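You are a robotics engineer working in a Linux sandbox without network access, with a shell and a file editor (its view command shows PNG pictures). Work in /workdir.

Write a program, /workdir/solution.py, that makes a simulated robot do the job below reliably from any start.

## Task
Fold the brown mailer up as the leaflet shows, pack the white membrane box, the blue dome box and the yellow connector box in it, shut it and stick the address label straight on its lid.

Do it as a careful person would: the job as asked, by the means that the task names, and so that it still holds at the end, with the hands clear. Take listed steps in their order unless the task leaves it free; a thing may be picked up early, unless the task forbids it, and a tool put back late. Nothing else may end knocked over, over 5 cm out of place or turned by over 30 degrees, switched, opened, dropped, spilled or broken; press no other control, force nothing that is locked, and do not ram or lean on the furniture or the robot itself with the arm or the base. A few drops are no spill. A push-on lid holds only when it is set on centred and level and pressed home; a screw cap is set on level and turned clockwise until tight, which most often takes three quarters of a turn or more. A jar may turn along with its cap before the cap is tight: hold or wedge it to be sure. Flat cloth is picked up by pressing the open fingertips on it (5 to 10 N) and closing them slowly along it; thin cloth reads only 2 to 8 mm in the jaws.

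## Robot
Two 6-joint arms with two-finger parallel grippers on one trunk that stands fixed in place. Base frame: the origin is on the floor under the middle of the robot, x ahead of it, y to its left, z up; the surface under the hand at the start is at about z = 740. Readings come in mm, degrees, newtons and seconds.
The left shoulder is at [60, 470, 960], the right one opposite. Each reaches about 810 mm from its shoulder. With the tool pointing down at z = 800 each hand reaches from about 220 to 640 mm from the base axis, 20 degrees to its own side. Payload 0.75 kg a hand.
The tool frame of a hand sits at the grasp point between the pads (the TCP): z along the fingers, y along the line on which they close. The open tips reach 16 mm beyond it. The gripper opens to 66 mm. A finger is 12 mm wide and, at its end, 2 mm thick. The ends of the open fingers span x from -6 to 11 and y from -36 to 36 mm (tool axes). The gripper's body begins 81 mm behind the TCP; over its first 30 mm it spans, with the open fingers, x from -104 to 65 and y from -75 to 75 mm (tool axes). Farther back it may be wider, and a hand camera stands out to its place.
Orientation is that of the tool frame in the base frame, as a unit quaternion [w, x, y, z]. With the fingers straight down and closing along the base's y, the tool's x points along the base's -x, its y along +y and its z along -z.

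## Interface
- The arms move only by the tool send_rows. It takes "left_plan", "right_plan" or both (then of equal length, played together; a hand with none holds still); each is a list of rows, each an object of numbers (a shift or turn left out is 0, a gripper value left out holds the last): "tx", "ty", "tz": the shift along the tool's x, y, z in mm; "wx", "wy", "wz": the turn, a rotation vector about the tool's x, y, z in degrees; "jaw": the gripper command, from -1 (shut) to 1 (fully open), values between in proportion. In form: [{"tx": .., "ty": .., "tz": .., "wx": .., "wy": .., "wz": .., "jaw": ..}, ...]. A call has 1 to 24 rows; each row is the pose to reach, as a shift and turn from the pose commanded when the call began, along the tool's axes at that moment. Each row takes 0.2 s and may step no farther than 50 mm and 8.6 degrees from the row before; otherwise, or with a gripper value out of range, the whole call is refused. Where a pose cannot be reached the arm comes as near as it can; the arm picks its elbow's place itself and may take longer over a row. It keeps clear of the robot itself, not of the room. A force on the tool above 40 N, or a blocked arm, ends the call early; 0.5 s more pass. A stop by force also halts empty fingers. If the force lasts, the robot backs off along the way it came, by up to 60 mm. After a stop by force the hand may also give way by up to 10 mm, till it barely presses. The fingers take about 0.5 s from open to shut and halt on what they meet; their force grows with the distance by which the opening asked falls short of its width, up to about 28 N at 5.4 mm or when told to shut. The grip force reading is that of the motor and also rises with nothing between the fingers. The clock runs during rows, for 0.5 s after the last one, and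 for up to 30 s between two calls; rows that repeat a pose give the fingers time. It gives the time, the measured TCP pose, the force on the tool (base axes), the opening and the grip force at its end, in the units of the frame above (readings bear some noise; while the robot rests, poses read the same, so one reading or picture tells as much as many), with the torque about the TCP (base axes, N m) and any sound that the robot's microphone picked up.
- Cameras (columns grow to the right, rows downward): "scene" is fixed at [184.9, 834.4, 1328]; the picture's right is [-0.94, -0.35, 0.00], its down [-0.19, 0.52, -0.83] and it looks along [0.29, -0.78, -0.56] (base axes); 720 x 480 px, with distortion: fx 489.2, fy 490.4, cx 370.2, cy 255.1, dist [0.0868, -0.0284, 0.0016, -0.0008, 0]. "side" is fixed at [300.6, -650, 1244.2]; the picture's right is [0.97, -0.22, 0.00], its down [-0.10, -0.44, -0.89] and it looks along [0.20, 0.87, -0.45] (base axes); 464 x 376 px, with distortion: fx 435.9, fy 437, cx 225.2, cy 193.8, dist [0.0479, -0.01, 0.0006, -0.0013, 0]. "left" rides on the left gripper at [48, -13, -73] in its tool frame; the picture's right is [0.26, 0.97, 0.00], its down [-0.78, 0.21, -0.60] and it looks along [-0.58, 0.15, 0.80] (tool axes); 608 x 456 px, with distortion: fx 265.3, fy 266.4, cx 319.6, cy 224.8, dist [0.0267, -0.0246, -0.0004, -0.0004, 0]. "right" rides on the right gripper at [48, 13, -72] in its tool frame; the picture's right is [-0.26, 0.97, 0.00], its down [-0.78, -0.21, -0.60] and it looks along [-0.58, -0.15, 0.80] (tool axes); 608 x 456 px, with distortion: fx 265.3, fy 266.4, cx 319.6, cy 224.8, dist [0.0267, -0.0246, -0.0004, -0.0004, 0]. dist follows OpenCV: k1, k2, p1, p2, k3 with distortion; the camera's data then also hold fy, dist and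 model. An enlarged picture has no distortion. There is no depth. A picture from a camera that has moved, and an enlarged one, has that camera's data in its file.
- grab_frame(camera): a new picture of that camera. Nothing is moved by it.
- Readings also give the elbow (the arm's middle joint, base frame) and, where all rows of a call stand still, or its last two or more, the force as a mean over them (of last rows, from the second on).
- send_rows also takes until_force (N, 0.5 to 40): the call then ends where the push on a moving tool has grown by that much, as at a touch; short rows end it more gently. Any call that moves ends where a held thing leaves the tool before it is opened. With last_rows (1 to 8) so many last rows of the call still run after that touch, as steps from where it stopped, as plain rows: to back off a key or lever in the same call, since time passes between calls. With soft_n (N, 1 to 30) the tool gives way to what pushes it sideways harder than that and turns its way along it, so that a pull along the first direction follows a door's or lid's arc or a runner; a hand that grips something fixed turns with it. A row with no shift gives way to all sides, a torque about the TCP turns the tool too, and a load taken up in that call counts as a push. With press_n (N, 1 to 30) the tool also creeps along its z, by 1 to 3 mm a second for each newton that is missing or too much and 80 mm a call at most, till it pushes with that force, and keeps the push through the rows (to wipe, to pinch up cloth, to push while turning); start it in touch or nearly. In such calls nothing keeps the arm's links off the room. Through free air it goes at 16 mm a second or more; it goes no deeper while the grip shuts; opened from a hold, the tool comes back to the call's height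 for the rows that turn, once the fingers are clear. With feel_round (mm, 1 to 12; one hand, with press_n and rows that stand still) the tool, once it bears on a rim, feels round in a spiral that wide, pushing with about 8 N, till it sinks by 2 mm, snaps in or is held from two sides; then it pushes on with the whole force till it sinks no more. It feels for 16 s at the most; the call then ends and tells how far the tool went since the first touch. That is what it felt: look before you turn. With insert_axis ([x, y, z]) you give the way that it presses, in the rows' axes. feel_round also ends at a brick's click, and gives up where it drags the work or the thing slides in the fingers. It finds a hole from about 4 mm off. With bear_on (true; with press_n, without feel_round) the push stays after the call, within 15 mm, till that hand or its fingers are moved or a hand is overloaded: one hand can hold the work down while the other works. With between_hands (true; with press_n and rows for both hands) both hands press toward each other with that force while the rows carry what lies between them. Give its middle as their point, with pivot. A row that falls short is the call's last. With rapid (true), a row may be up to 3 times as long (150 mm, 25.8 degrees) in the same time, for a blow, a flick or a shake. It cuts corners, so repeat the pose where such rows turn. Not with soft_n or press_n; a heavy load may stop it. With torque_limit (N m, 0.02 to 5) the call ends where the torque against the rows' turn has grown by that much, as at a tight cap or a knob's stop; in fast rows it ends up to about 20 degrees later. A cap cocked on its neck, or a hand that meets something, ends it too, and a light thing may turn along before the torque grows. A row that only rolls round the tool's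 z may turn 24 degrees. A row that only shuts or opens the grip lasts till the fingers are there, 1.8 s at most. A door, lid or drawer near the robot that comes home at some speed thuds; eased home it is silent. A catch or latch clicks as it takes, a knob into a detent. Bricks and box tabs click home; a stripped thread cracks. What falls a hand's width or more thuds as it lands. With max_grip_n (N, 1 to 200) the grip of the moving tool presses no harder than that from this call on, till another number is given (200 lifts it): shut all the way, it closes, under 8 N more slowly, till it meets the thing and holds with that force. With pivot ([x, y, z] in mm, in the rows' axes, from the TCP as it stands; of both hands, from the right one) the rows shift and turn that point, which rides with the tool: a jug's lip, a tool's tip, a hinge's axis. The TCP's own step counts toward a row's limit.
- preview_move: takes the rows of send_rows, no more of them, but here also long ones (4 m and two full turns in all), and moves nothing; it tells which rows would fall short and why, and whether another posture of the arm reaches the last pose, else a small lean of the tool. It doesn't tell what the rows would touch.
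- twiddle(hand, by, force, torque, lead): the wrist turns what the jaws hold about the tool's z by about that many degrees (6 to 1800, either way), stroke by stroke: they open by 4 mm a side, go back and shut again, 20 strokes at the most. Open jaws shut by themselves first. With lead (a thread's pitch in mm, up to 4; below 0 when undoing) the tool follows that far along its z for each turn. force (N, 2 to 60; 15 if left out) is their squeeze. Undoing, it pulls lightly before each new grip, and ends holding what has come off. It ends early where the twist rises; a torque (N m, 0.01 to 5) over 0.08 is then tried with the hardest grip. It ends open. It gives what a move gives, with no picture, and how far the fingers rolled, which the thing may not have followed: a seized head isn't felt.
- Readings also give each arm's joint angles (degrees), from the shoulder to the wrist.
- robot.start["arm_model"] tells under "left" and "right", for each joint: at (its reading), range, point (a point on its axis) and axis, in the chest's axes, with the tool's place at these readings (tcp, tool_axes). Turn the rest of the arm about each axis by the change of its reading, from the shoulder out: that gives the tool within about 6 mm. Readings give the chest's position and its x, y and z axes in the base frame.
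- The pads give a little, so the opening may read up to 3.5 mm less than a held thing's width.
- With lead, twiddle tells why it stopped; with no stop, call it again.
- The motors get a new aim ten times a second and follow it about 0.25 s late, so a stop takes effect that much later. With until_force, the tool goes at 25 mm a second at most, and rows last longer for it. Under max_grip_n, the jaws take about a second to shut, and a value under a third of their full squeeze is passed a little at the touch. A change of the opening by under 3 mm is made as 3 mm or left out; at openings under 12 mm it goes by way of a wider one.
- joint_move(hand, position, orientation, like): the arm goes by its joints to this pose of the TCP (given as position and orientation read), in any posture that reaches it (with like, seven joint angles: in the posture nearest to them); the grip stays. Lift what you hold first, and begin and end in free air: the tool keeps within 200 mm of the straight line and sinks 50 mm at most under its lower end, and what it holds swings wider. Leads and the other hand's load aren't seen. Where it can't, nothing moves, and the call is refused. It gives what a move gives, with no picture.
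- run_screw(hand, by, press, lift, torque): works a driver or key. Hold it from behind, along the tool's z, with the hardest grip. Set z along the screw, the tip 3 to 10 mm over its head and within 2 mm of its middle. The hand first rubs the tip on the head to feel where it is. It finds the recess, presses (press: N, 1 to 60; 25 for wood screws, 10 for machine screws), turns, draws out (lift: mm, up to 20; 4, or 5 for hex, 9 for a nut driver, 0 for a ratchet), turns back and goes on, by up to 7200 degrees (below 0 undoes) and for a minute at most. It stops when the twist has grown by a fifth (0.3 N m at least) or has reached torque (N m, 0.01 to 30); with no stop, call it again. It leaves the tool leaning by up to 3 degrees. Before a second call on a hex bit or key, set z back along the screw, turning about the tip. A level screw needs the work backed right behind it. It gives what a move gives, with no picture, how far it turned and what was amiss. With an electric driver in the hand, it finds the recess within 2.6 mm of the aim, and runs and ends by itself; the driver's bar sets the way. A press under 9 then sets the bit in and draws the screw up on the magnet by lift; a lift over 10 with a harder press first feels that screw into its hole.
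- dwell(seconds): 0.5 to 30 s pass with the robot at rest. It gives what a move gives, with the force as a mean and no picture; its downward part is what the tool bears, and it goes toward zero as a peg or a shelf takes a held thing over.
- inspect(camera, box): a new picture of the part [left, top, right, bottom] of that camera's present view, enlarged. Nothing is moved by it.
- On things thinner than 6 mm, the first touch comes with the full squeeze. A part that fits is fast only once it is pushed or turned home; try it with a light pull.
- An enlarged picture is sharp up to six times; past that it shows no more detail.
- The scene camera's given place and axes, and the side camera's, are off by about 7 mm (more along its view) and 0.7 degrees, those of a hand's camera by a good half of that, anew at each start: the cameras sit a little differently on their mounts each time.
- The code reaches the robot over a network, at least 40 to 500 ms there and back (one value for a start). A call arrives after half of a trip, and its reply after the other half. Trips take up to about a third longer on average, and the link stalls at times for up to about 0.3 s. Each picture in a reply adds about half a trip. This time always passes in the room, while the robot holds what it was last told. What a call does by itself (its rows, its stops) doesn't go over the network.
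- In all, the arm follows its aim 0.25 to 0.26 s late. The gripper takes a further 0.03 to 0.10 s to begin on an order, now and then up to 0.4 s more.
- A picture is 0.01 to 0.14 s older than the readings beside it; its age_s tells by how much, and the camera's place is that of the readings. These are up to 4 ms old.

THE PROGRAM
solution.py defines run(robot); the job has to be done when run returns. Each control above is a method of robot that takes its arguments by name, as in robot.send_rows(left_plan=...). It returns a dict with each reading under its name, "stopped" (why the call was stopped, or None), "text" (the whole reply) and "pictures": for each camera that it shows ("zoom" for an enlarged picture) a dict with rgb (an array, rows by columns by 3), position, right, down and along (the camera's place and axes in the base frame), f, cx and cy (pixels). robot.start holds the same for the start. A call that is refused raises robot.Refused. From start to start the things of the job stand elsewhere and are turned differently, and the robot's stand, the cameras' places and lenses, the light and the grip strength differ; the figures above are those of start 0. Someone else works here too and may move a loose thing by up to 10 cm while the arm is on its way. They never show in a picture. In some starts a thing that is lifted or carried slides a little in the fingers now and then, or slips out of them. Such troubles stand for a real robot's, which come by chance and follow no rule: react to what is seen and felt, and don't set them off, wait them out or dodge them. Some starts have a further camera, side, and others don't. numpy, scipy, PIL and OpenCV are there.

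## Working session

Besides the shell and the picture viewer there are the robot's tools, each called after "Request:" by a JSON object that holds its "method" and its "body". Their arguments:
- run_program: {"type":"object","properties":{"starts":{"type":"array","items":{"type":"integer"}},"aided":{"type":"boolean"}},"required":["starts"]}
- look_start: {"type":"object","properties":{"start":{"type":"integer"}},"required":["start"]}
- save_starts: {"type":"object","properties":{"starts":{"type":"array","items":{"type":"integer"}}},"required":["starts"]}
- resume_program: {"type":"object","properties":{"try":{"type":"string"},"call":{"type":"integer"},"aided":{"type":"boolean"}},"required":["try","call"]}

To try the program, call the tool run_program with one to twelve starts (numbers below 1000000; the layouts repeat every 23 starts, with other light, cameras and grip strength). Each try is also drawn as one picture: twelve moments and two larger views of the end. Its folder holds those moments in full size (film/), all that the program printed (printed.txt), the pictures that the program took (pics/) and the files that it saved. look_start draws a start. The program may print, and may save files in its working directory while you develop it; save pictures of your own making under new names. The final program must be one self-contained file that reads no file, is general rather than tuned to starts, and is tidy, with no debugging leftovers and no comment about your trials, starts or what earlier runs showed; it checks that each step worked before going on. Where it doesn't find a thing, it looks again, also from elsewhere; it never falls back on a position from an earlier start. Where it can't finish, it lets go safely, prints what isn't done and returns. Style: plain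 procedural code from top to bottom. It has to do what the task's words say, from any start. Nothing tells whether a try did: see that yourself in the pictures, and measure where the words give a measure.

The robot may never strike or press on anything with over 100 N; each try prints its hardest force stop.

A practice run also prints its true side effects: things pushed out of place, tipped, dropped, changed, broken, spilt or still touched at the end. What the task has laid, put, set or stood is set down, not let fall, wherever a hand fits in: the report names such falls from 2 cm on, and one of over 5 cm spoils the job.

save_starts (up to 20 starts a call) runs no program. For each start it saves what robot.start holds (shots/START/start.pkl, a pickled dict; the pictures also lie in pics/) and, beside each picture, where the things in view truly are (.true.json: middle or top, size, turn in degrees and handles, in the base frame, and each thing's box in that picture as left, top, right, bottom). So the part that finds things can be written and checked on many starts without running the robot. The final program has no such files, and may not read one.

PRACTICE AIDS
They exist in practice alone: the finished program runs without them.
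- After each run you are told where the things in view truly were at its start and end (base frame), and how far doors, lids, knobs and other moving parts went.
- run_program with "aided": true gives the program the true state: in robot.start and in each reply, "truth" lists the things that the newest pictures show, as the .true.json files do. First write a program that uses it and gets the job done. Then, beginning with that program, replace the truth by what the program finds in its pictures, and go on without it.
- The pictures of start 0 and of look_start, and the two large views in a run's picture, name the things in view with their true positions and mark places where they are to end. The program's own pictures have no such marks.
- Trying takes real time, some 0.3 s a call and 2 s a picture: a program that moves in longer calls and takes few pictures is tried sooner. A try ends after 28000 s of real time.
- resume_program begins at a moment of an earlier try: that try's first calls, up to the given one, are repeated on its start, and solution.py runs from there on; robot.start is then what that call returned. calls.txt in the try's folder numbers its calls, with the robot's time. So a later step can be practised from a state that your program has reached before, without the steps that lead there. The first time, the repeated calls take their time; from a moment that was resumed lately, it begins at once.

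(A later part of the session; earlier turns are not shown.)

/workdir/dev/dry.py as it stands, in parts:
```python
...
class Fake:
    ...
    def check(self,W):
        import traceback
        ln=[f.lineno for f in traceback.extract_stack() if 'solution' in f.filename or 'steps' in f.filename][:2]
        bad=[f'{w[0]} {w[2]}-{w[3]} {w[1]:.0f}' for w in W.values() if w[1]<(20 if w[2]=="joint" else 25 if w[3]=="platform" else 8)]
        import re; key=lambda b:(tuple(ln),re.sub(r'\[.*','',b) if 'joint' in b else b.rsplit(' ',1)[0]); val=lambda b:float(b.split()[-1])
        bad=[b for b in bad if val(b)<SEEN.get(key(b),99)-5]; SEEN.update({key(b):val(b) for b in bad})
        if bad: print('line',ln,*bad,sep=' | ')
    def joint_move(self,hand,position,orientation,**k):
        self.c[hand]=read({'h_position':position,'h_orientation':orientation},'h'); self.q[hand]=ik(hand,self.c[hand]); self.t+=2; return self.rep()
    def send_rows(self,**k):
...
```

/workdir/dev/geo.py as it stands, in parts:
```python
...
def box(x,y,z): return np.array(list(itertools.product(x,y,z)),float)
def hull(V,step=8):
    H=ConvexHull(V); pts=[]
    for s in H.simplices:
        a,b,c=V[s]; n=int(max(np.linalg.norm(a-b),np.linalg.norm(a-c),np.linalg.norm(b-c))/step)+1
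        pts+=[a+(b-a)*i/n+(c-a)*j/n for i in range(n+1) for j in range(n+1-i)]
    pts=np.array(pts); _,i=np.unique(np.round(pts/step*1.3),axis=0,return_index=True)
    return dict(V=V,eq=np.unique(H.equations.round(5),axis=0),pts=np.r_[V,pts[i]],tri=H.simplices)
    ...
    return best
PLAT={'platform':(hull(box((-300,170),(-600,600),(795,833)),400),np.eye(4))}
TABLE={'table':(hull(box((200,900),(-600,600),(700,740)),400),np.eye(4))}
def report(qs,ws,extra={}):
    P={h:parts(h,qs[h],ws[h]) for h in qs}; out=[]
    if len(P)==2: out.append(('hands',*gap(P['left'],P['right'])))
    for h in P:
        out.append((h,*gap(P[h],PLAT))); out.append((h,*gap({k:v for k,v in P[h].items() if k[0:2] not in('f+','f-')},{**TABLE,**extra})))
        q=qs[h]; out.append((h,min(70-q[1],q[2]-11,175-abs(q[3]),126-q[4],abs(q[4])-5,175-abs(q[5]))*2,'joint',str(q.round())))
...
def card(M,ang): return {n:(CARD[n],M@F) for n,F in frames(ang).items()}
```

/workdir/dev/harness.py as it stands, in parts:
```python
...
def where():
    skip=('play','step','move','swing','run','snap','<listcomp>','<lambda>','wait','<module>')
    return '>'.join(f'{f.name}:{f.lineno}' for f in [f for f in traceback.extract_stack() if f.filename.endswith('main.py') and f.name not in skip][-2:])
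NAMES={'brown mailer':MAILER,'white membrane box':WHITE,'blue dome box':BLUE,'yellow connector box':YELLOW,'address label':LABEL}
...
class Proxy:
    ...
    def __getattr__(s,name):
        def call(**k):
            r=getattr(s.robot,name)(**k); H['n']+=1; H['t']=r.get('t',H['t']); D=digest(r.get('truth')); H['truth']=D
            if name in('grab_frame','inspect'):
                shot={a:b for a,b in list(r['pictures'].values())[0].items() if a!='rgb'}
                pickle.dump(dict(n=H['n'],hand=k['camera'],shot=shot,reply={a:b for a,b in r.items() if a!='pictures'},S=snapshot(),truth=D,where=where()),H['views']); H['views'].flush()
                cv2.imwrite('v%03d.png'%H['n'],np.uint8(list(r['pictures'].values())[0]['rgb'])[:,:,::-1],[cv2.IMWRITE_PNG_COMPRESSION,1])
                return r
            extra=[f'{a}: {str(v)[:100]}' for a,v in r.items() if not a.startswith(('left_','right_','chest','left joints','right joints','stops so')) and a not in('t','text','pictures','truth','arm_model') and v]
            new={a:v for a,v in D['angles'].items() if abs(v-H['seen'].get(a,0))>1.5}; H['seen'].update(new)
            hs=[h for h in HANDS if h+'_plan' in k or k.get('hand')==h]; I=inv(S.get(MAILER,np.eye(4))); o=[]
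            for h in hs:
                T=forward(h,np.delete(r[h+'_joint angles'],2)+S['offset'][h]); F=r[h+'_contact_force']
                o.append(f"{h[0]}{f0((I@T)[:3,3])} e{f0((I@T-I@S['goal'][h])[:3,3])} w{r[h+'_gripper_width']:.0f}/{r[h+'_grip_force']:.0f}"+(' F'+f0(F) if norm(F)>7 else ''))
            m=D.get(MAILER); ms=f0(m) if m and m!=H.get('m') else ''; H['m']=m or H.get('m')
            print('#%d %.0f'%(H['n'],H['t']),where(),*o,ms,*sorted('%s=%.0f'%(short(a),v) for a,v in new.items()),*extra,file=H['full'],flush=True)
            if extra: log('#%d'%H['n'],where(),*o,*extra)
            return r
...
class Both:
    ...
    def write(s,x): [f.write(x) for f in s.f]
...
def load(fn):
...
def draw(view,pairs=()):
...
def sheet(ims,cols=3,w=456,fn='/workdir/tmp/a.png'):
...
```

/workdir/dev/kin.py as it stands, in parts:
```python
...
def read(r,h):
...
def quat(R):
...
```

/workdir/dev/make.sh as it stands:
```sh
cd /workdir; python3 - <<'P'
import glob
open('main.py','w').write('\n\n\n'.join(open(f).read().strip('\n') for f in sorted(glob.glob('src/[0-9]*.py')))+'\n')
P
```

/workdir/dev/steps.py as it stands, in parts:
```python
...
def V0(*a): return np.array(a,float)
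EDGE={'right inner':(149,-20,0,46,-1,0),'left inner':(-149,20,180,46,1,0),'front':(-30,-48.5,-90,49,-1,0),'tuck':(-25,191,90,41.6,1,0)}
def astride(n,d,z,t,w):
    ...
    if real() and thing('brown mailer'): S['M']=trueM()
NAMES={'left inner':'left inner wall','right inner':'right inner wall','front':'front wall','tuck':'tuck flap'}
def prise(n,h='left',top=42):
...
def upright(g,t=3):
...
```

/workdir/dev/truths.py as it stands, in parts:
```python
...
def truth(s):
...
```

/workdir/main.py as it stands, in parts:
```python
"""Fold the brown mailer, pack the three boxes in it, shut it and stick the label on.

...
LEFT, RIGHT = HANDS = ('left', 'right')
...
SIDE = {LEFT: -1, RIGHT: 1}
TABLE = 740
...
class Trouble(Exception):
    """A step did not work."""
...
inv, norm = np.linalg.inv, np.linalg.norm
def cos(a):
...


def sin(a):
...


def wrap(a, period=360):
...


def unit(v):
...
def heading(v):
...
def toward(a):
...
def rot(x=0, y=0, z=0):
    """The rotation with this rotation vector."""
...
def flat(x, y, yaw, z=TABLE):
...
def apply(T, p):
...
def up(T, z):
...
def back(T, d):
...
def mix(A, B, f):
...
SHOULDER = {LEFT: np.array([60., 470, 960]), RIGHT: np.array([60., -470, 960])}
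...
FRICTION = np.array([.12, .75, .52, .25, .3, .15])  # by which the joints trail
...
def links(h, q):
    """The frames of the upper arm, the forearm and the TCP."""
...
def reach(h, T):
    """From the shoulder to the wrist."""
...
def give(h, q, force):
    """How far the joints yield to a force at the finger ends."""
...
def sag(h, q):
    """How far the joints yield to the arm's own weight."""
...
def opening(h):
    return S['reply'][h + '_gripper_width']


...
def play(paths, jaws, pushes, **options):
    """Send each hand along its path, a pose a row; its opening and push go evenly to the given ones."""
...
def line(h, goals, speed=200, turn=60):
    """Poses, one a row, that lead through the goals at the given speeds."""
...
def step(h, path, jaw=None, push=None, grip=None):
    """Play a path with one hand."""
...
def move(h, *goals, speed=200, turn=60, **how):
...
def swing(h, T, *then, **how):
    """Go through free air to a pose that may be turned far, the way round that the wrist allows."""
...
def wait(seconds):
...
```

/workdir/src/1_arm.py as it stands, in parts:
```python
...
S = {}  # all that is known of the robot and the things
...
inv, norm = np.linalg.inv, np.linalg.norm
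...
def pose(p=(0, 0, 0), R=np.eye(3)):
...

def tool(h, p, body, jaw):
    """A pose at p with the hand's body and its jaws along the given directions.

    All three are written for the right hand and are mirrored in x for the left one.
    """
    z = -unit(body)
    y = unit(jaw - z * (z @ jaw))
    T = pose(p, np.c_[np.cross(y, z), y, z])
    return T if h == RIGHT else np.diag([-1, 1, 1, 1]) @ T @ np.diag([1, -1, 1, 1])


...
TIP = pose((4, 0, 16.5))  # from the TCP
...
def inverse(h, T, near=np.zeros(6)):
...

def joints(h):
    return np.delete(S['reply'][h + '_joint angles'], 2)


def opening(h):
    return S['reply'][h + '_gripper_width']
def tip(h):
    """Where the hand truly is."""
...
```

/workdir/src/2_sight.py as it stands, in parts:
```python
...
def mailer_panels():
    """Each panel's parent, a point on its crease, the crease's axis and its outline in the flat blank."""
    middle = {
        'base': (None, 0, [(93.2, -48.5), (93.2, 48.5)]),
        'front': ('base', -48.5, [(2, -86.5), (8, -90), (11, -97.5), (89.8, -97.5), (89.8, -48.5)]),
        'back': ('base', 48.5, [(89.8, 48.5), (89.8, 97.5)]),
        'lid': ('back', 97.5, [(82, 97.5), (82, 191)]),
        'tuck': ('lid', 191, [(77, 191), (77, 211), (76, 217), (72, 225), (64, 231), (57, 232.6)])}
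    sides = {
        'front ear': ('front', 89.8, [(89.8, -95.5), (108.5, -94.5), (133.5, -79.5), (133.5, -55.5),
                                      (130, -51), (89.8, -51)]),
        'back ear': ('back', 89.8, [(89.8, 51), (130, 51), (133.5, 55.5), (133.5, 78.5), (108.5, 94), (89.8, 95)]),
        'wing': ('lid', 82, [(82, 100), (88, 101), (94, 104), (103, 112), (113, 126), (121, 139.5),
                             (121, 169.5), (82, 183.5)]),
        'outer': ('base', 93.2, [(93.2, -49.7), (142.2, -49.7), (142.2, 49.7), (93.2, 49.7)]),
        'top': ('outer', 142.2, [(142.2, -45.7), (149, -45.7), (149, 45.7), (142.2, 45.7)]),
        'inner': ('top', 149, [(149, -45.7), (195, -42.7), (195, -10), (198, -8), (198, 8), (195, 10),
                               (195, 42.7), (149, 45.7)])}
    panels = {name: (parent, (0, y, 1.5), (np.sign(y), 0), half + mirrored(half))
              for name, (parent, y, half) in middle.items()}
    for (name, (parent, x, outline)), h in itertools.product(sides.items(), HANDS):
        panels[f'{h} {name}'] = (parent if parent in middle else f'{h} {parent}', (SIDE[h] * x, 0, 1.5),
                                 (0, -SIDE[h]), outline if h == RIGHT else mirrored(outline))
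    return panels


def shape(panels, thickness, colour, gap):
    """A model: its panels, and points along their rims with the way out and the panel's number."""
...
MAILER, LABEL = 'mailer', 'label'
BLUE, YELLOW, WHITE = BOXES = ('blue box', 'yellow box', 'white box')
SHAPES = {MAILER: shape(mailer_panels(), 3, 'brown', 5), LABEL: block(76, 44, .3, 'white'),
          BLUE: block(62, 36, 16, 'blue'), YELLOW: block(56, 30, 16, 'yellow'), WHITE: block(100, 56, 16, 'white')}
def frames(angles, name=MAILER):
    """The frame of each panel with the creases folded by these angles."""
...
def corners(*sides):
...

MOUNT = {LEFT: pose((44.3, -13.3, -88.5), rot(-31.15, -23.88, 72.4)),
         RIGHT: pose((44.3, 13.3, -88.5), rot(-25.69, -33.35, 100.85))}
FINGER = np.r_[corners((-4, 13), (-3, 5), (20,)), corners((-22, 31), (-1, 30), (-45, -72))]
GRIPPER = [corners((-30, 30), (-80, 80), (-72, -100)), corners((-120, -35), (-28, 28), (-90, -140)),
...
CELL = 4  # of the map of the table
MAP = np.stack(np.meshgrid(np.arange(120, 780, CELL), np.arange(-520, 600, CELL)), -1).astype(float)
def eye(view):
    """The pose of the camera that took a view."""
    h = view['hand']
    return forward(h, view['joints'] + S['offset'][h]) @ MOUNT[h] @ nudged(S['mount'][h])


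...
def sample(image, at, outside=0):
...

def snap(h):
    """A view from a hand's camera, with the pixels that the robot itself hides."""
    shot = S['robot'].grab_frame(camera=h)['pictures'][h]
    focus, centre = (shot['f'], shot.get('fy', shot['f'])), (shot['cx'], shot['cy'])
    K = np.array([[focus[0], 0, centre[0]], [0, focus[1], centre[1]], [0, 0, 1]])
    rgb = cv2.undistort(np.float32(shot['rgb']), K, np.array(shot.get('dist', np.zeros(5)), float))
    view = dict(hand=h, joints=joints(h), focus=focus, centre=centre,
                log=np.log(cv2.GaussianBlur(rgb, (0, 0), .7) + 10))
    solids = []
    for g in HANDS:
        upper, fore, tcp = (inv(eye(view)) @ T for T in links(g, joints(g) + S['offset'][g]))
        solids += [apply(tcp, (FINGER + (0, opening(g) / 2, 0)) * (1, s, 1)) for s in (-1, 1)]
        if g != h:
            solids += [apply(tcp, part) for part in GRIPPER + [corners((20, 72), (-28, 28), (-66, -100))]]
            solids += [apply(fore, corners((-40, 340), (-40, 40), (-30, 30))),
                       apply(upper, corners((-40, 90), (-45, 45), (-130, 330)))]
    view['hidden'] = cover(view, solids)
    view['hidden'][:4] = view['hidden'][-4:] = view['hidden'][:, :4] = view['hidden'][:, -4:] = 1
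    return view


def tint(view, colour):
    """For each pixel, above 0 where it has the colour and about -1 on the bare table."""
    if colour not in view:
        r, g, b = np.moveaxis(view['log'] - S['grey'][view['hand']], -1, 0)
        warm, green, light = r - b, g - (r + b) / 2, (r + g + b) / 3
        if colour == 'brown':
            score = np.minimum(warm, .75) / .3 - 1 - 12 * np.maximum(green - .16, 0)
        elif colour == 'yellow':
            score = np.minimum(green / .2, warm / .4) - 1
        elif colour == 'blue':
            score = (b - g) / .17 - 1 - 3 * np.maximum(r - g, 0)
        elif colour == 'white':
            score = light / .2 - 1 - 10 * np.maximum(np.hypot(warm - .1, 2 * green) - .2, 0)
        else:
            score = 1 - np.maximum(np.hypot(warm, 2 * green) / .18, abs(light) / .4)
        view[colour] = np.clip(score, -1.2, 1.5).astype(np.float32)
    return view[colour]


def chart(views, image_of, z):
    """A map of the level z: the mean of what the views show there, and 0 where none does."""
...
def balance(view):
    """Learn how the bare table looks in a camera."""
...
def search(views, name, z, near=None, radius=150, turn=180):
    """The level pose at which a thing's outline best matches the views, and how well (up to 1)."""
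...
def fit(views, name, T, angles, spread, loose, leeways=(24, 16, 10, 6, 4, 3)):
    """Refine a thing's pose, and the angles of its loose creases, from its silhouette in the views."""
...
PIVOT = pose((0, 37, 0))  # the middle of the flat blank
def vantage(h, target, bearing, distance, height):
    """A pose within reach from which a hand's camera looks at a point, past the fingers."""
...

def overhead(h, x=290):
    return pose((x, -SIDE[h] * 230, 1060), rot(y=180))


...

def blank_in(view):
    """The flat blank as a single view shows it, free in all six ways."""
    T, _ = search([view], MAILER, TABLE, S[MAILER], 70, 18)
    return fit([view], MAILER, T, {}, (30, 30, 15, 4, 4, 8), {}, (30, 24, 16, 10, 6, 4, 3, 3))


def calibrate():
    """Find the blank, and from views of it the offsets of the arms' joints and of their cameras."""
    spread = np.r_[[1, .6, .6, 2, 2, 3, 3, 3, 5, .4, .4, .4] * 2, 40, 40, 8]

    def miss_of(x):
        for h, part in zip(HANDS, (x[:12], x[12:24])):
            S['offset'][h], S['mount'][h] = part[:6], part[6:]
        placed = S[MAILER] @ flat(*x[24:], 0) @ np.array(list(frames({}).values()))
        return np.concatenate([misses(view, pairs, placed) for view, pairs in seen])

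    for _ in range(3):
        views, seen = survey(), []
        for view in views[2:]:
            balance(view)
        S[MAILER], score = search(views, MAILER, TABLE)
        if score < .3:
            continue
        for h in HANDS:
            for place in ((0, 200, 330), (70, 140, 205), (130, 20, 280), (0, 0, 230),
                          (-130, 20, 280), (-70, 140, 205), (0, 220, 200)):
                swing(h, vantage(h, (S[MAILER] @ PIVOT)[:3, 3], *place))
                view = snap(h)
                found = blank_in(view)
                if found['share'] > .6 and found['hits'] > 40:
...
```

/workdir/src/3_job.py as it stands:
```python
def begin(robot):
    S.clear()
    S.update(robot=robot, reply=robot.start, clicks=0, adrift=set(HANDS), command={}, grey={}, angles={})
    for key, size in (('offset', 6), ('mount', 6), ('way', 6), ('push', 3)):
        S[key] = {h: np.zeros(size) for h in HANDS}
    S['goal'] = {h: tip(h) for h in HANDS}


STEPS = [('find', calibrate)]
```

View /workdir/tmp/a.png

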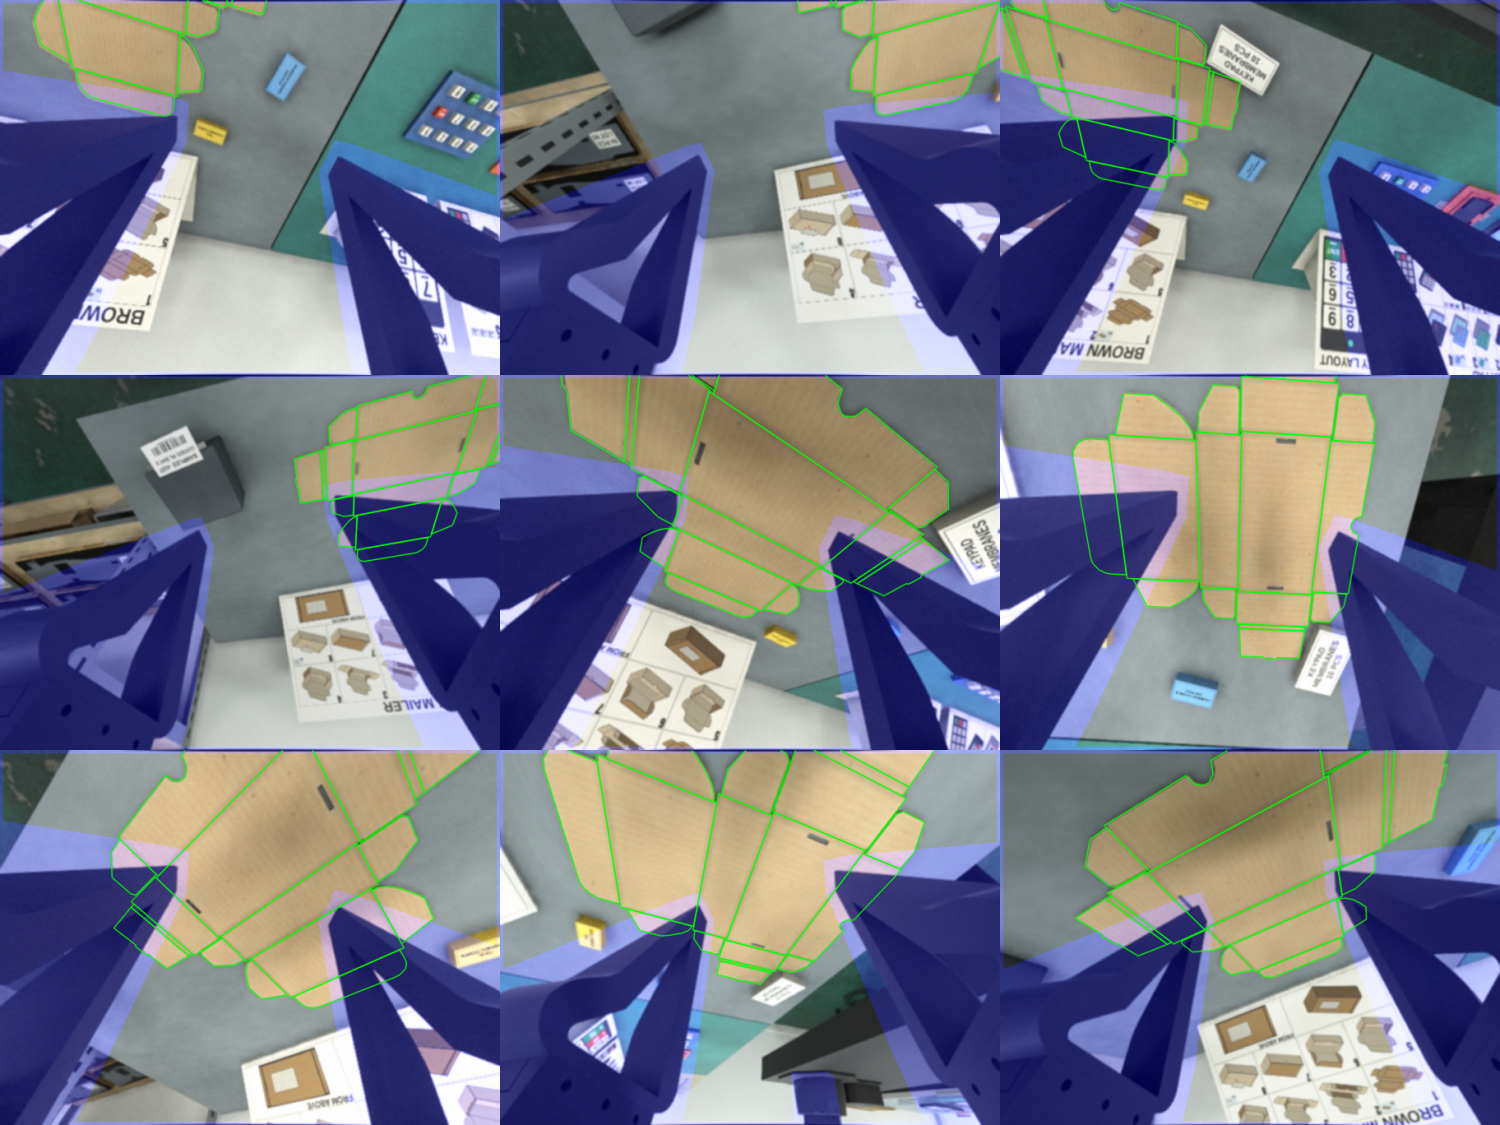

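```bash
cd /workdir; python3 - <<'P'
s=open('src/1_arm.py').read()
s=s.replace('''def joints(h):
    return np.delete(S['reply'][h + '_joint angles'], 2)
''','''def joints(h):
    w, x, y, z = S['reply'][h + '_orientation']
    T = pose(S['reply'][h + '_position'], Rotation.from_quat((x, y, z, w)).as_matrix())
    return inverse(h, T @ TIP, np.delete(S['reply'][h + '_joint angles'], 2))
''')
s=s.replace('''def tool(h, p, body, jaw):
    """A pose at p with the hand's body and its jaws along the given directions.

    All three are written for the right hand and are mirrored in x for the left one.
    """''','''def tool(h, p, body, jaw, aside=0):
    """A pose with the hand's body and its jaws along these directions, and p so far aside along the jaws.

    All is written for the right hand and is mirrored in x for the left one.
    """''')
s=s.replace("T = pose(p, np.c_[np.cross(y, z), y, z])","T = pose(p - aside * y, np.c_[np.cross(y, z), y, z])")
open('src/1_arm.py','w').write(s)
s=open('src/2_sight.py').read()
i=s.index('MOUNT = {'); j=s.index('FINGER =')
s=s[:i]+s[j:]
s=s.replace("MOUNT[h]","S['camera'][h]")
s=s.replace('''def snap(h):''','''def stated(shot):
    """The pose that a picture gives for its camera."""
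    return pose(shot['position'], Rotation.from_matrix(np.c_[shot['right'], shot['down'], shot['along']]).as_matrix())


def snap(h):''')
s=s.replace('''    view = dict(hand=h, joints=joints(h), focus=focus, centre=centre,
                log=np.log(cv2.GaussianBlur(rgb, (0, 0), .7) + 10))''','''    view = dict(hand=h, joints=inverse(h, stated(shot) @ inv(S['camera'][h]), joints(h)),
                focus=focus, centre=centre, log=np.log(cv2.GaussianBlur(rgb, (0, 0), .7) + 10))''')
open('src/2_sight.py','w').write(s)
s=open('src/3_job.py').read()
s=s.replace('''    S['goal'] = {h: tip(h) for h in HANDS}
''','''    S['goal'] = {h: tip(h) for h in HANDS}
    S['camera'] = {h: inv(tip(h)) @ stated(robot.start['pictures'][h]) for h in HANDS}
''')
open('src/3_job.py','w').write(s)
P
bash dev/make.sh; grep -n "def ik" -A14 dev/kin.py; cat > tmp/t.py <<'P'
import sys; sys.path.insert(0,'/workdir/dev')
from harness import *
import json
class R:
    def __init__(s,r): s.start=r
    def grab_frame(s,camera): return s.start
C={}; ims=[]
for s in range(40):
    d=pickle.load(open(f'/workdir/shots/{s}/start.pkl','rb')); begin(R(d))
    if s==0: print({k:v for k,v in d['pictures']['left'].items() if k!='rgb'},d['left_orientation'])
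    for h in HANDS:
        v=snap(h); balance(v); C.setdefault('grey',[]).append(np.exp(S['grey'][h])/100)
        for t in json.load(open(f'/workdir/shots/{s}/pics/000_{h}.true.json'))['things']:
            if 'box' in t and (t['name'] in NAMES or 'feeder' in t['name']):
                l,u,r,b=t['box']; x,y=int((l+r)/2),int((u+b)/2)
                if not(25<x<580 and 25<y<430) or v['hidden'][y-6:y+6,x-6:x+6].any(): continue
                r,g,b=np.median(v['log'][y-3:y+4,x-3:x+4].reshape(-1,3),0)-S['grey'][h]
                C.setdefault(t['name'],[]).append((r-b,g-(r+b)/2,(r+g+b)/3))
                n=NAMES.get(t['name'])
                if n in BOXES and 50<x<558 and 50<y<406:
                    a=draw(v)[y-45:y+45,x-45:x+45]; k=np.uint8(np.clip(tint(v,SHAPES[n]['colour'])[y-45:y+45,x-45:x+45]*90+110,0,255)); ims.append(np.hstack([a,np.dstack([k]*3)]))
for n,c in C.items(): print(n,len(c),np.round(np.percentile(c,[0,50,100],axis=0),2).T.tolist())
sheet(ims[:56],7,200)
P
python3 tmp/t.py
```

```text
19:def ik(h,T,near=None):
20-    s=SIDE[h]; w=T[:3,3]-199.8*T[:3,2]-SHOULDER[h]
21-    a=np.degrees(np.arctan2(w[1],w[0])); d=min(np.linalg.norm(w),UP+300-1e-6)
22-    lean=np.degrees(np.arctan2(np.hypot(w[0],w[1]),w[2]))
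23-    q1=lean-np.degrees(np.arccos((UP*UP+d*d-9e4)/(2*UP*d)))-UA
24-    q2=180-np.degrees(np.arccos((UP*UP+9e4-d*d)/(600*UP)))+UA
25-    W=(rot('z',a)@rot('y',q1+q2-90)).T@T[:3,:3]@TOOL0.T
26-    e=Rot.from_matrix(W).as_euler('XYX',degrees=True)
27-    q=np.array([s*a,q1,q2,s*e[0],e[1],s*e[2]])
28-    if near is not None:
29-        for i in (3,5): q[i]=near[i]+(q[i]-near[i]+180)%360-180
30-    return q
31-def read(r,h):
32-    o=r[h+'_orientation']; return pose(r[h+'_position'],Rot.from_quat([*o[1:],o[0]]).as_matrix())
33-def joints(r,h): return np.delete(np.array(r[h+'_joint angles']),2)
{'position': array([ 342.6,  316.7, 1136.7]), 'right': array([-0.3,  1.0,  0.0]), 'down': array([0.8, 0.2, 0.6]), 'along': array([ 0.6,  0.2, -0.8]), 'f': 265.3, 'cx': 319.6, 'cy': 224.8, 'fy': 266.4, 'dist': array([ 0.0, -0.0, -0.0, -0.0,  0.0]), 'model': 'radial', 'age_s': 0.018} [-0.006, 0.001, 1.0, 0.004]
grey 80 [[1.06, 1.33, 1.57], [1.14, 1.39, 1.69], [1.17, 1.4, 1.73]]
white membrane box 36 [[0.03, 0.08, 0.13], [-0.05, -0.01, 0.01], [0.03, 0.36, 0.6]]
blue dome box 33 [[-0.53, -0.48, -0.41], [-0.01, 0.02, 0.05], [-0.04, 0.1, 0.22]]
yellow connector box 33 [[0.67, 0.9, 0.97], [0.25, 0.29, 0.32], [-0.05, 0.09, 0.23]]
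brown mailer 43 [[0.17, 0.48, 0.5], [-0.01, 0.04, 0.07], [-0.19, 0.17, 0.34]]
address label 22 [[-0.15, 0.05, 0.12], [-0.03, -0.01, 0.04], [0.44, 0.6, 0.71]]
label feeder 5 [[-0.1, -0.04, -0.03], [-0.04, -0.02, -0.01], [-0.54, -0.35, -0.24]]
```

View /workdir/tmp/a.png

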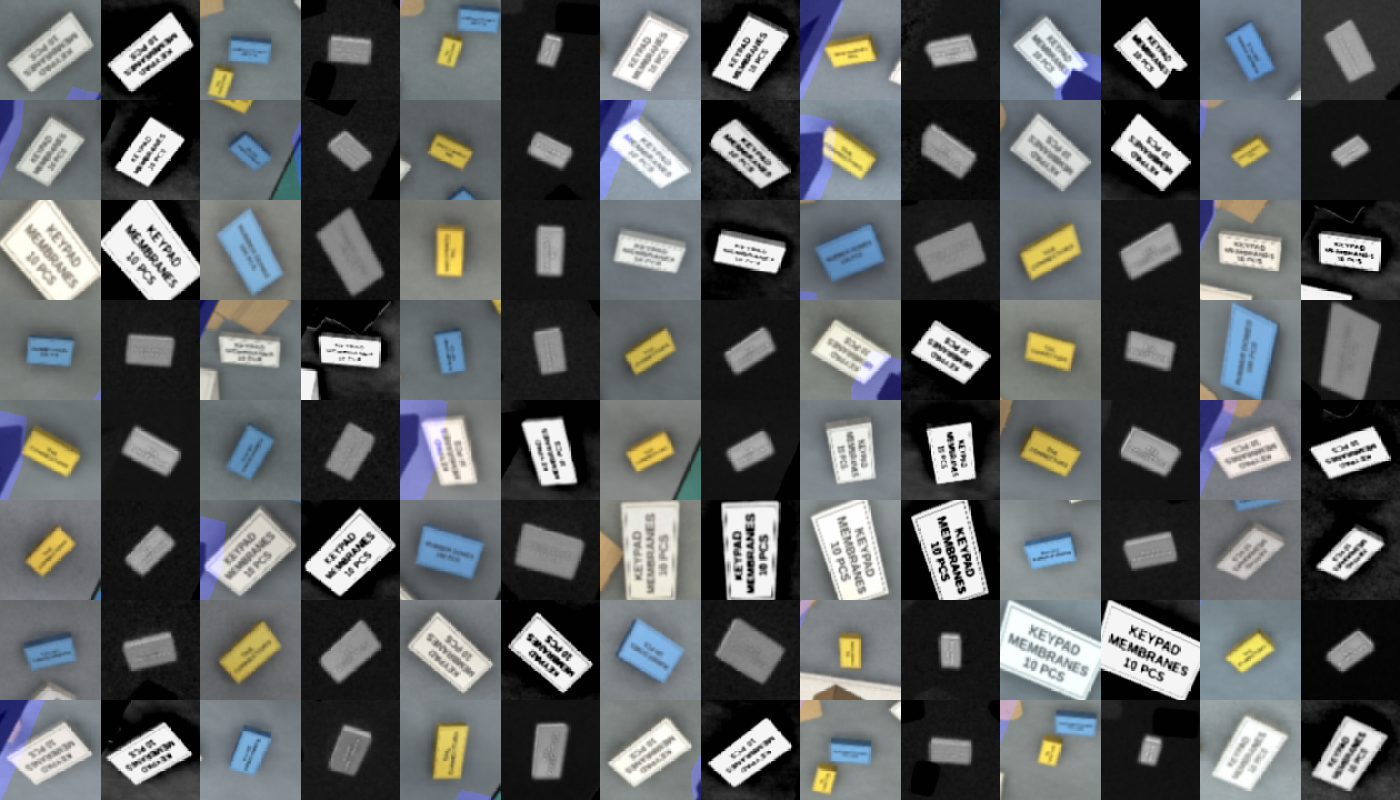

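```bash
cd /workdir; python3 - <<'P'
s=open('src/2_sight.py').read()
s=s.replace("np.minimum(green / .2, warm / .4) - 1","np.minimum(green / .15, warm / .42) - 1")
s=s.replace("(b - g) / .17 - 1 - 3 * np.maximum(r - g, 0)","np.minimum(b - g, g - r) / .11 - 1")
s=s.replace('''np.hypot(warm - .1, 2 * green) - .2, 0)
''','''np.hypot(warm - .1, 2 * green) - .2, 0)
            score = cv2.morphologyEx(score, cv2.MORPH_CLOSE, np.ones((5, 5)))  # closes the print
''')
i=s.index('def overhead(h'); j=s.index('def blank_in')
s=s[:i]+'''def overhead(h, x=290, y=230):
    return pose((x, -SIDE[h] * y, 1060), rot(y=180))


def survey(attempt=0):
    """Views of the whole table, from other places at each attempt."""
    views = []
    for x, y in ((420, 380), (480, 130), (290, 230)):
        for h in sorted(HANDS, key=lambda h: SIDE[h] * S['goal'][h][1, 3]):
            swing(h, overhead(h, x - 20 * attempt, y + 40 * attempt), jaw=66)
        views += [snap(h) for h in HANDS]
    return views


'''+s[j:]
s=s.replace('''    for _ in range(3):
        views, seen = survey(), []
        for view in views[2:]:''','''    for attempt in range(3):
        views, seen = survey(attempt), []
        for view in views[-2:]:''')
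s+='''

# ---------------------------------------------------------------- keeping track

def level(T, z):
    return flat(*T[:2, 3], heading(T[:, 0]), z)


def locate(name, views, z, near=None):
    """Find a box or the label at a level; tell whether it is there."""
    T, score = search(views, name, z, near)
    found = fit(views, name, T, {}, (10, 10, .5, .3, .3, 8), {}, (10, 6, 4, 3))
    if score < .4 or found['share'] < .5 or found['hits'] < 20:
        return False
    S[name] = level(found['pose'], z)
    return True


def find(name, z):
    if not any(locate(name, survey(attempt), z) for attempt in range(3)):
        raise Trouble(f'the {name} is nowhere to be seen')


def track(views, guesses):
    """Update the mailer's pose and creases from the views; each guess names creases that may stand otherwise."""
    loose = {name: 25 if any(name in guess for guess in guesses) else 5 for name in S['angles']}

    def best(poses, guesses, leeways):
        return max((fit(views, MAILER, T, {**S['angles'], **guess}, (20, 20, .5, .3, .3, 6), loose, leeways)
                    for T in poses for guess in guesses), key=lambda found: found['share'] * (found['hits'] > 30))

    found = best([S[MAILER]], ({}, *guesses), (24, 16, 10, 6, 4, 3))
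    if found['share'] < .6:
        around = [S[MAILER] @ flat(*shift, 0) for shift in corners((-70, 0, 70), (-70, 0, 70), (-12, 12))]
        found = best([level(best(around, [{}], (50, 40, 30, 20, 10, 5))['pose'], TABLE)], ({}, *guesses), (16, 10, 6, 4, 3))
    if found['share'] < .6 or found['hits'] <= 30:
        return False
    S[MAILER], S['angles'] = level(found['pose'], TABLE), found['angles']
    return True


def look(*guesses):
    """See where the mailer lies and how far its creases are folded."""
    if not track([snap(h) for h in HANDS], guesses):
        raise Trouble('the mailer is not where it should be')
'''
open('src/2_sight.py','w').write(s)
P
cat > src/3_job.py <<'P'
# ---------------------------------------------------------------- small moves

X, Y, Z = np.eye(3)
SLACK = np.zeros(3)


def at(h, p, body, jaw, aside=0):
    """A hand's pose, given in the mailer's frame."""
    return S[MAILER] @ tool(h, p, body, jaw, aside)


def on(h, panel, angles, p, body, jaw=Z, aside=0):
    """A hand's pose, given from the middle of the card in the flat blank and folded along with a panel."""
    return S[MAILER] @ frames(angles)[panel] @ pose(1.5 * Z) @ tool(h, p, body, jaw, aside)


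def spot(panel, angles, p):
    return apply(frames(angles)[panel], p + 1.5 * Z)


def force(x, y, z):
    return S[MAILER][:3, :3] @ (x, y, z)


def stay(h, rows=2, **how):
    step(h, [S['goal'][h]] * rows, **how)


def rise(h, height, **how):
    move(h, up(S['goal'][h], height), **how)


def bear(h, T, newtons, jaw=0):
    """Come down on a spot and bear on it."""
    swing(h, up(T, 70), up(T, 8), jaw=jaw, grip=200)
    move(h, T, speed=20)
    step(h, [tip(h)], push=-newtons * Z)


def lift_off(h):
    step(h, [up(S['goal'][h], z) for z in (2, 8)], push=SLACK)
    rise(h, 62)


def leaning(p):
    """A pose of the left hand at p, leaning as little as its reach allows."""
    inward = unit((SHOULDER[LEFT] - p) * (1, 1, 0))
    poses = [tool(RIGHT, p, k * inward + (0, .15, 1), Y) for k in np.arange(0, .7, .05)]
    return next((T for T in poses if norm(reach(LEFT, T)) < 520), poses[-1])


def slide(start, end, newtons):
    """Bear on a thing and draw it over the table."""
    path = [leaning(p) for p in np.linspace(start, end, 5)]
    bear(LEFT, path[0], newtons)
    move(LEFT, *path, speed=90, push=3.3 * unit(end - start) - newtons * Z)
    lift_off(LEFT)


def pinch(h, what):
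    stay(h, 3, jaw=0, grip=200)
    if opening(h) < 1:
        raise Trouble(f'the {h} hand missed the {what}')


# ---------------------------------------------------------------- clearing the table

ROOM = np.array([382, 175])  # the middle of the room in which the blank is turned


def from_shoulder(p):
    return norm(p[..., :2] - SHOULDER[LEFT][:2], axis=-1)


def grasp(T):
    """The left hand's pose on a box."""
    return pose(T[:3, 3] + 4 * Z, rot(z=wrap(heading(T[:, 0]) + 45, 180) - 45) @ rot(y=180))


def holds(name):
    return abs(opening(LEFT) - SHAPES[name]['width']) < 5


def approach(name):
    """Bring the left hand over a box and see it from there."""
    for _ in range(4):
        before = S[name]
        near = from_shoulder(before[:, 3]) < 572
        swing(LEFT, up(grasp(before) if near else leaning(before[:3, 3]), 85), jaw=66)
        if not locate(name, [snap(LEFT)], TABLE, before):
            rise(LEFT, 150)
            find(name, TABLE)
        elif norm((S[name] - before)[:, 3]) < 15:
            return
    raise Trouble(f'the {name} does not stay in its place')


def clearance(name):
    """For each cell of the map, how far a box's middle there would be from the other boxes and the table's rim."""
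    gaps = [norm(MAP - S[other][:2, 3], axis=-1) - radius(other) for other in BOXES if other != name]
    return np.min(gaps + [S['bare']], 0) - radius(name)


def radius(name):
    return np.hypot(SHAPES[name]['length'], SHAPES[name]['width']) / 2


def footprint(name):
    mask = np.zeros(MAP.shape[:2], np.uint8)
    for F, panel in zip(frames(S['angles'], name).values(), SHAPES[name]['panels'].values()):
        outline = apply(S[name] @ F, [(x, y, 0) for x, y in panel[3]])[:, :2]
        cv2.fillPoly(mask, [np.int32((outline - MAP[0, 0]) / CELL * 16)], 1, shift=4)
    return mask


def distance_from(mask):
    return CELL * cv2.distanceTransform(np.uint8(mask == 0), cv2.DIST_L2, 5)


def fetch(name):
    """Slide a box that lies too far off into reach, by the shortest free way."""
    start = S[name][:3, 3] + 16 * Z
    gap = np.float32(np.minimum(clearance(name), distance_from(footprint(MAILER)) - radius(name)))
    ends = MAP[abs(from_shoulder(MAP) - 535) < 12]
    ways = start[:2] + np.linspace(.2, 1, 9)[:, None] * (ends - start[:2])[:, None]
    cost = norm(ends - start[:2], axis=1) + 10 * np.maximum(5 - sample(gap, (ways - MAP[0, 0]) / CELL, -99), 0).mean(1)
    slide(start, np.r_[ends[cost.argmin()], start[2]], 8)


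def pick(name):
    for _ in range(5):
        approach(name)
        if from_shoulder(S[name][:, 3]) > 572:
            fetch(name)
            S[name] = flat(*S['goal'][LEFT][:2, 3], heading(S[name][:, 0]))
            continue
        T, width = grasp(S[name]), SHAPES[name]['width']
        swing(LEFT, up(T, 60), up(T, 25), jaw=width + 16, grip=15)
        move(LEFT, T, speed=50)
        stay(LEFT, 5, jaw=width - 12)
        if holds(name):
            return
        stay(LEFT, jaw=width + 16)
        rise(LEFT, 85)
    raise Trouble(f'the {name} cannot be picked up')


def in_the_way(name, p):
    return norm(p - ROOM, axis=-1) < 232 + radius(name)


def park(name):
    """Put a box down at the side, within reach and clear of the folding."""
    pick(name)
    gap = np.minimum(clearance(name), distance_from(footprint(MAILER)) - radius(name))
    cost = norm(MAP - (600, 470), axis=-1) + 30 * np.maximum(12 - gap, 0)
    cost[in_the_way(name, MAP - (0, 6)) | (from_shoulder(MAP) > 545)] = np.inf
    place = flat(*MAP.reshape(-1, 2)[cost.argmin()], 0)
    move(LEFT, up(S['goal'][LEFT], 28), up(grasp(place), 28), up(grasp(place), 8), up(grasp(place), .5), speed=150)
    arrived = holds(name)
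    stay(LEFT, jaw=SHAPES[name]['width'] + 16)
    rise(LEFT, 85, jaw=66)
    if not (arrived and locate(name, [snap(LEFT)], TABLE, place)):
        find(name, TABLE)


def take_stock():
    """Find the things, and the bare table between them."""
    calibrate()
    views = survey()
    for name, z in ((LABEL, FEEDER), *((name, TABLE) for name in BOXES)):
        if not locate(name, views, z):
            find(name, z)
    bare = chart(views, lambda view: tint(view, 'grey'), TABLE) > 0
    bare |= distance_from(sum(footprint(name) for name in (MAILER, *BOXES))) < 24
    S['bare'] = distance_from(~bare)


def watch():
    """Have the right hand's camera overlook the room."""
    swing(RIGHT, vantage(RIGHT, np.r_[ROOM, TABLE], 20, 410, 330), jaw=66)


def clear_table():
    swing(RIGHT, overhead(RIGHT, 330, 400))
    for _ in range(8):
        left = [name for name in BOXES if in_the_way(name, S[name][:2, 3]) or S[name][1, 3] < ROOM[1]
                or from_shoulder(S[name][:, 3]) > 565]
        if not left:
            return
        park(min(left, key=lambda name: from_shoulder(S[name][:, 3])))
    raise Trouble('the boxes are still in the way')


# ---------------------------------------------------------------- the flat blank

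FEEDER = TABLE + 75
STATION = flat(345, 195, -90)
# A point on each edge panel's crease, the heading in which the panel lies from there, and its width.
EDGES = {'left inner': (-149, 20, 180, 46), 'right inner': (149, -20, 0, 46),
         'front': (-30, -48.5, -90, 49), 'tuck': (-25, 191, 90, 41.6)}


def astride(edge, inset, height, tilt, width, lean=0):
    """A pose with the jaws across a crease, the inner finger so far inside it and the hand tilted inward."""
    x, y, outward, _ = edge
    s = -np.sign(lean) or np.sign(cos(heading(S[MAILER][:, 0]) + outward - 60))
    return S[MAILER] @ flat(x, y, outward, 0) @ tool(RIGHT, (-inset, 0, height + 5 * abs(lean)), (-sin(tilt), lean, cos(tilt)),
                                                    (s * cos(tilt), 0, s * sin(tilt)), -s * width / 2)


def prise(name):
    """Raise an edge panel off the table: one finger bears on the card inside the crease, the other squeezes its rim."""
    edge = EDGES[name]
    span = edge[3]
    inset = min(62 - span, 14)
    S['angles'].setdefault(name, 0)

    def hand(height, tilt, width, slip=0):
        return astride(edge, inset + slip, height, tilt, width)

    for _ in range(9):
        swing(LEFT, hand(70, 0, 66), jaw=66, grip=12 if 'inner' in name else 17)
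        look({name: 0}, {name: 20}, {name: 40})
        angle = S['angles'][name]
        if angle > 29:
            return
        if norm((hand(70, 0, 66) - S['goal'][LEFT])[:, 3]) > 25:
            continue
        tilt = -2.5 if angle < 5 else 0
        move(LEFT, hand(50, tilt, 66), hand(10, tilt, 66))
        step(LEFT, [hand(z, tilt, 66) for z in (7, 4, 3.5)])
        stay(LEFT, 1, push=-18 * Z)
        step(LEFT, [hand(3.5, tilt, 65), hand(3.5, tilt, 64)], jaw=span - 4 - angle / 2)
        arc = [hand(3.5 + 2 * sin(t), t, inset * cos(t) + np.sqrt(span ** 2 - (inset * sin(t)) ** 2) - angle / 5, t / 10)
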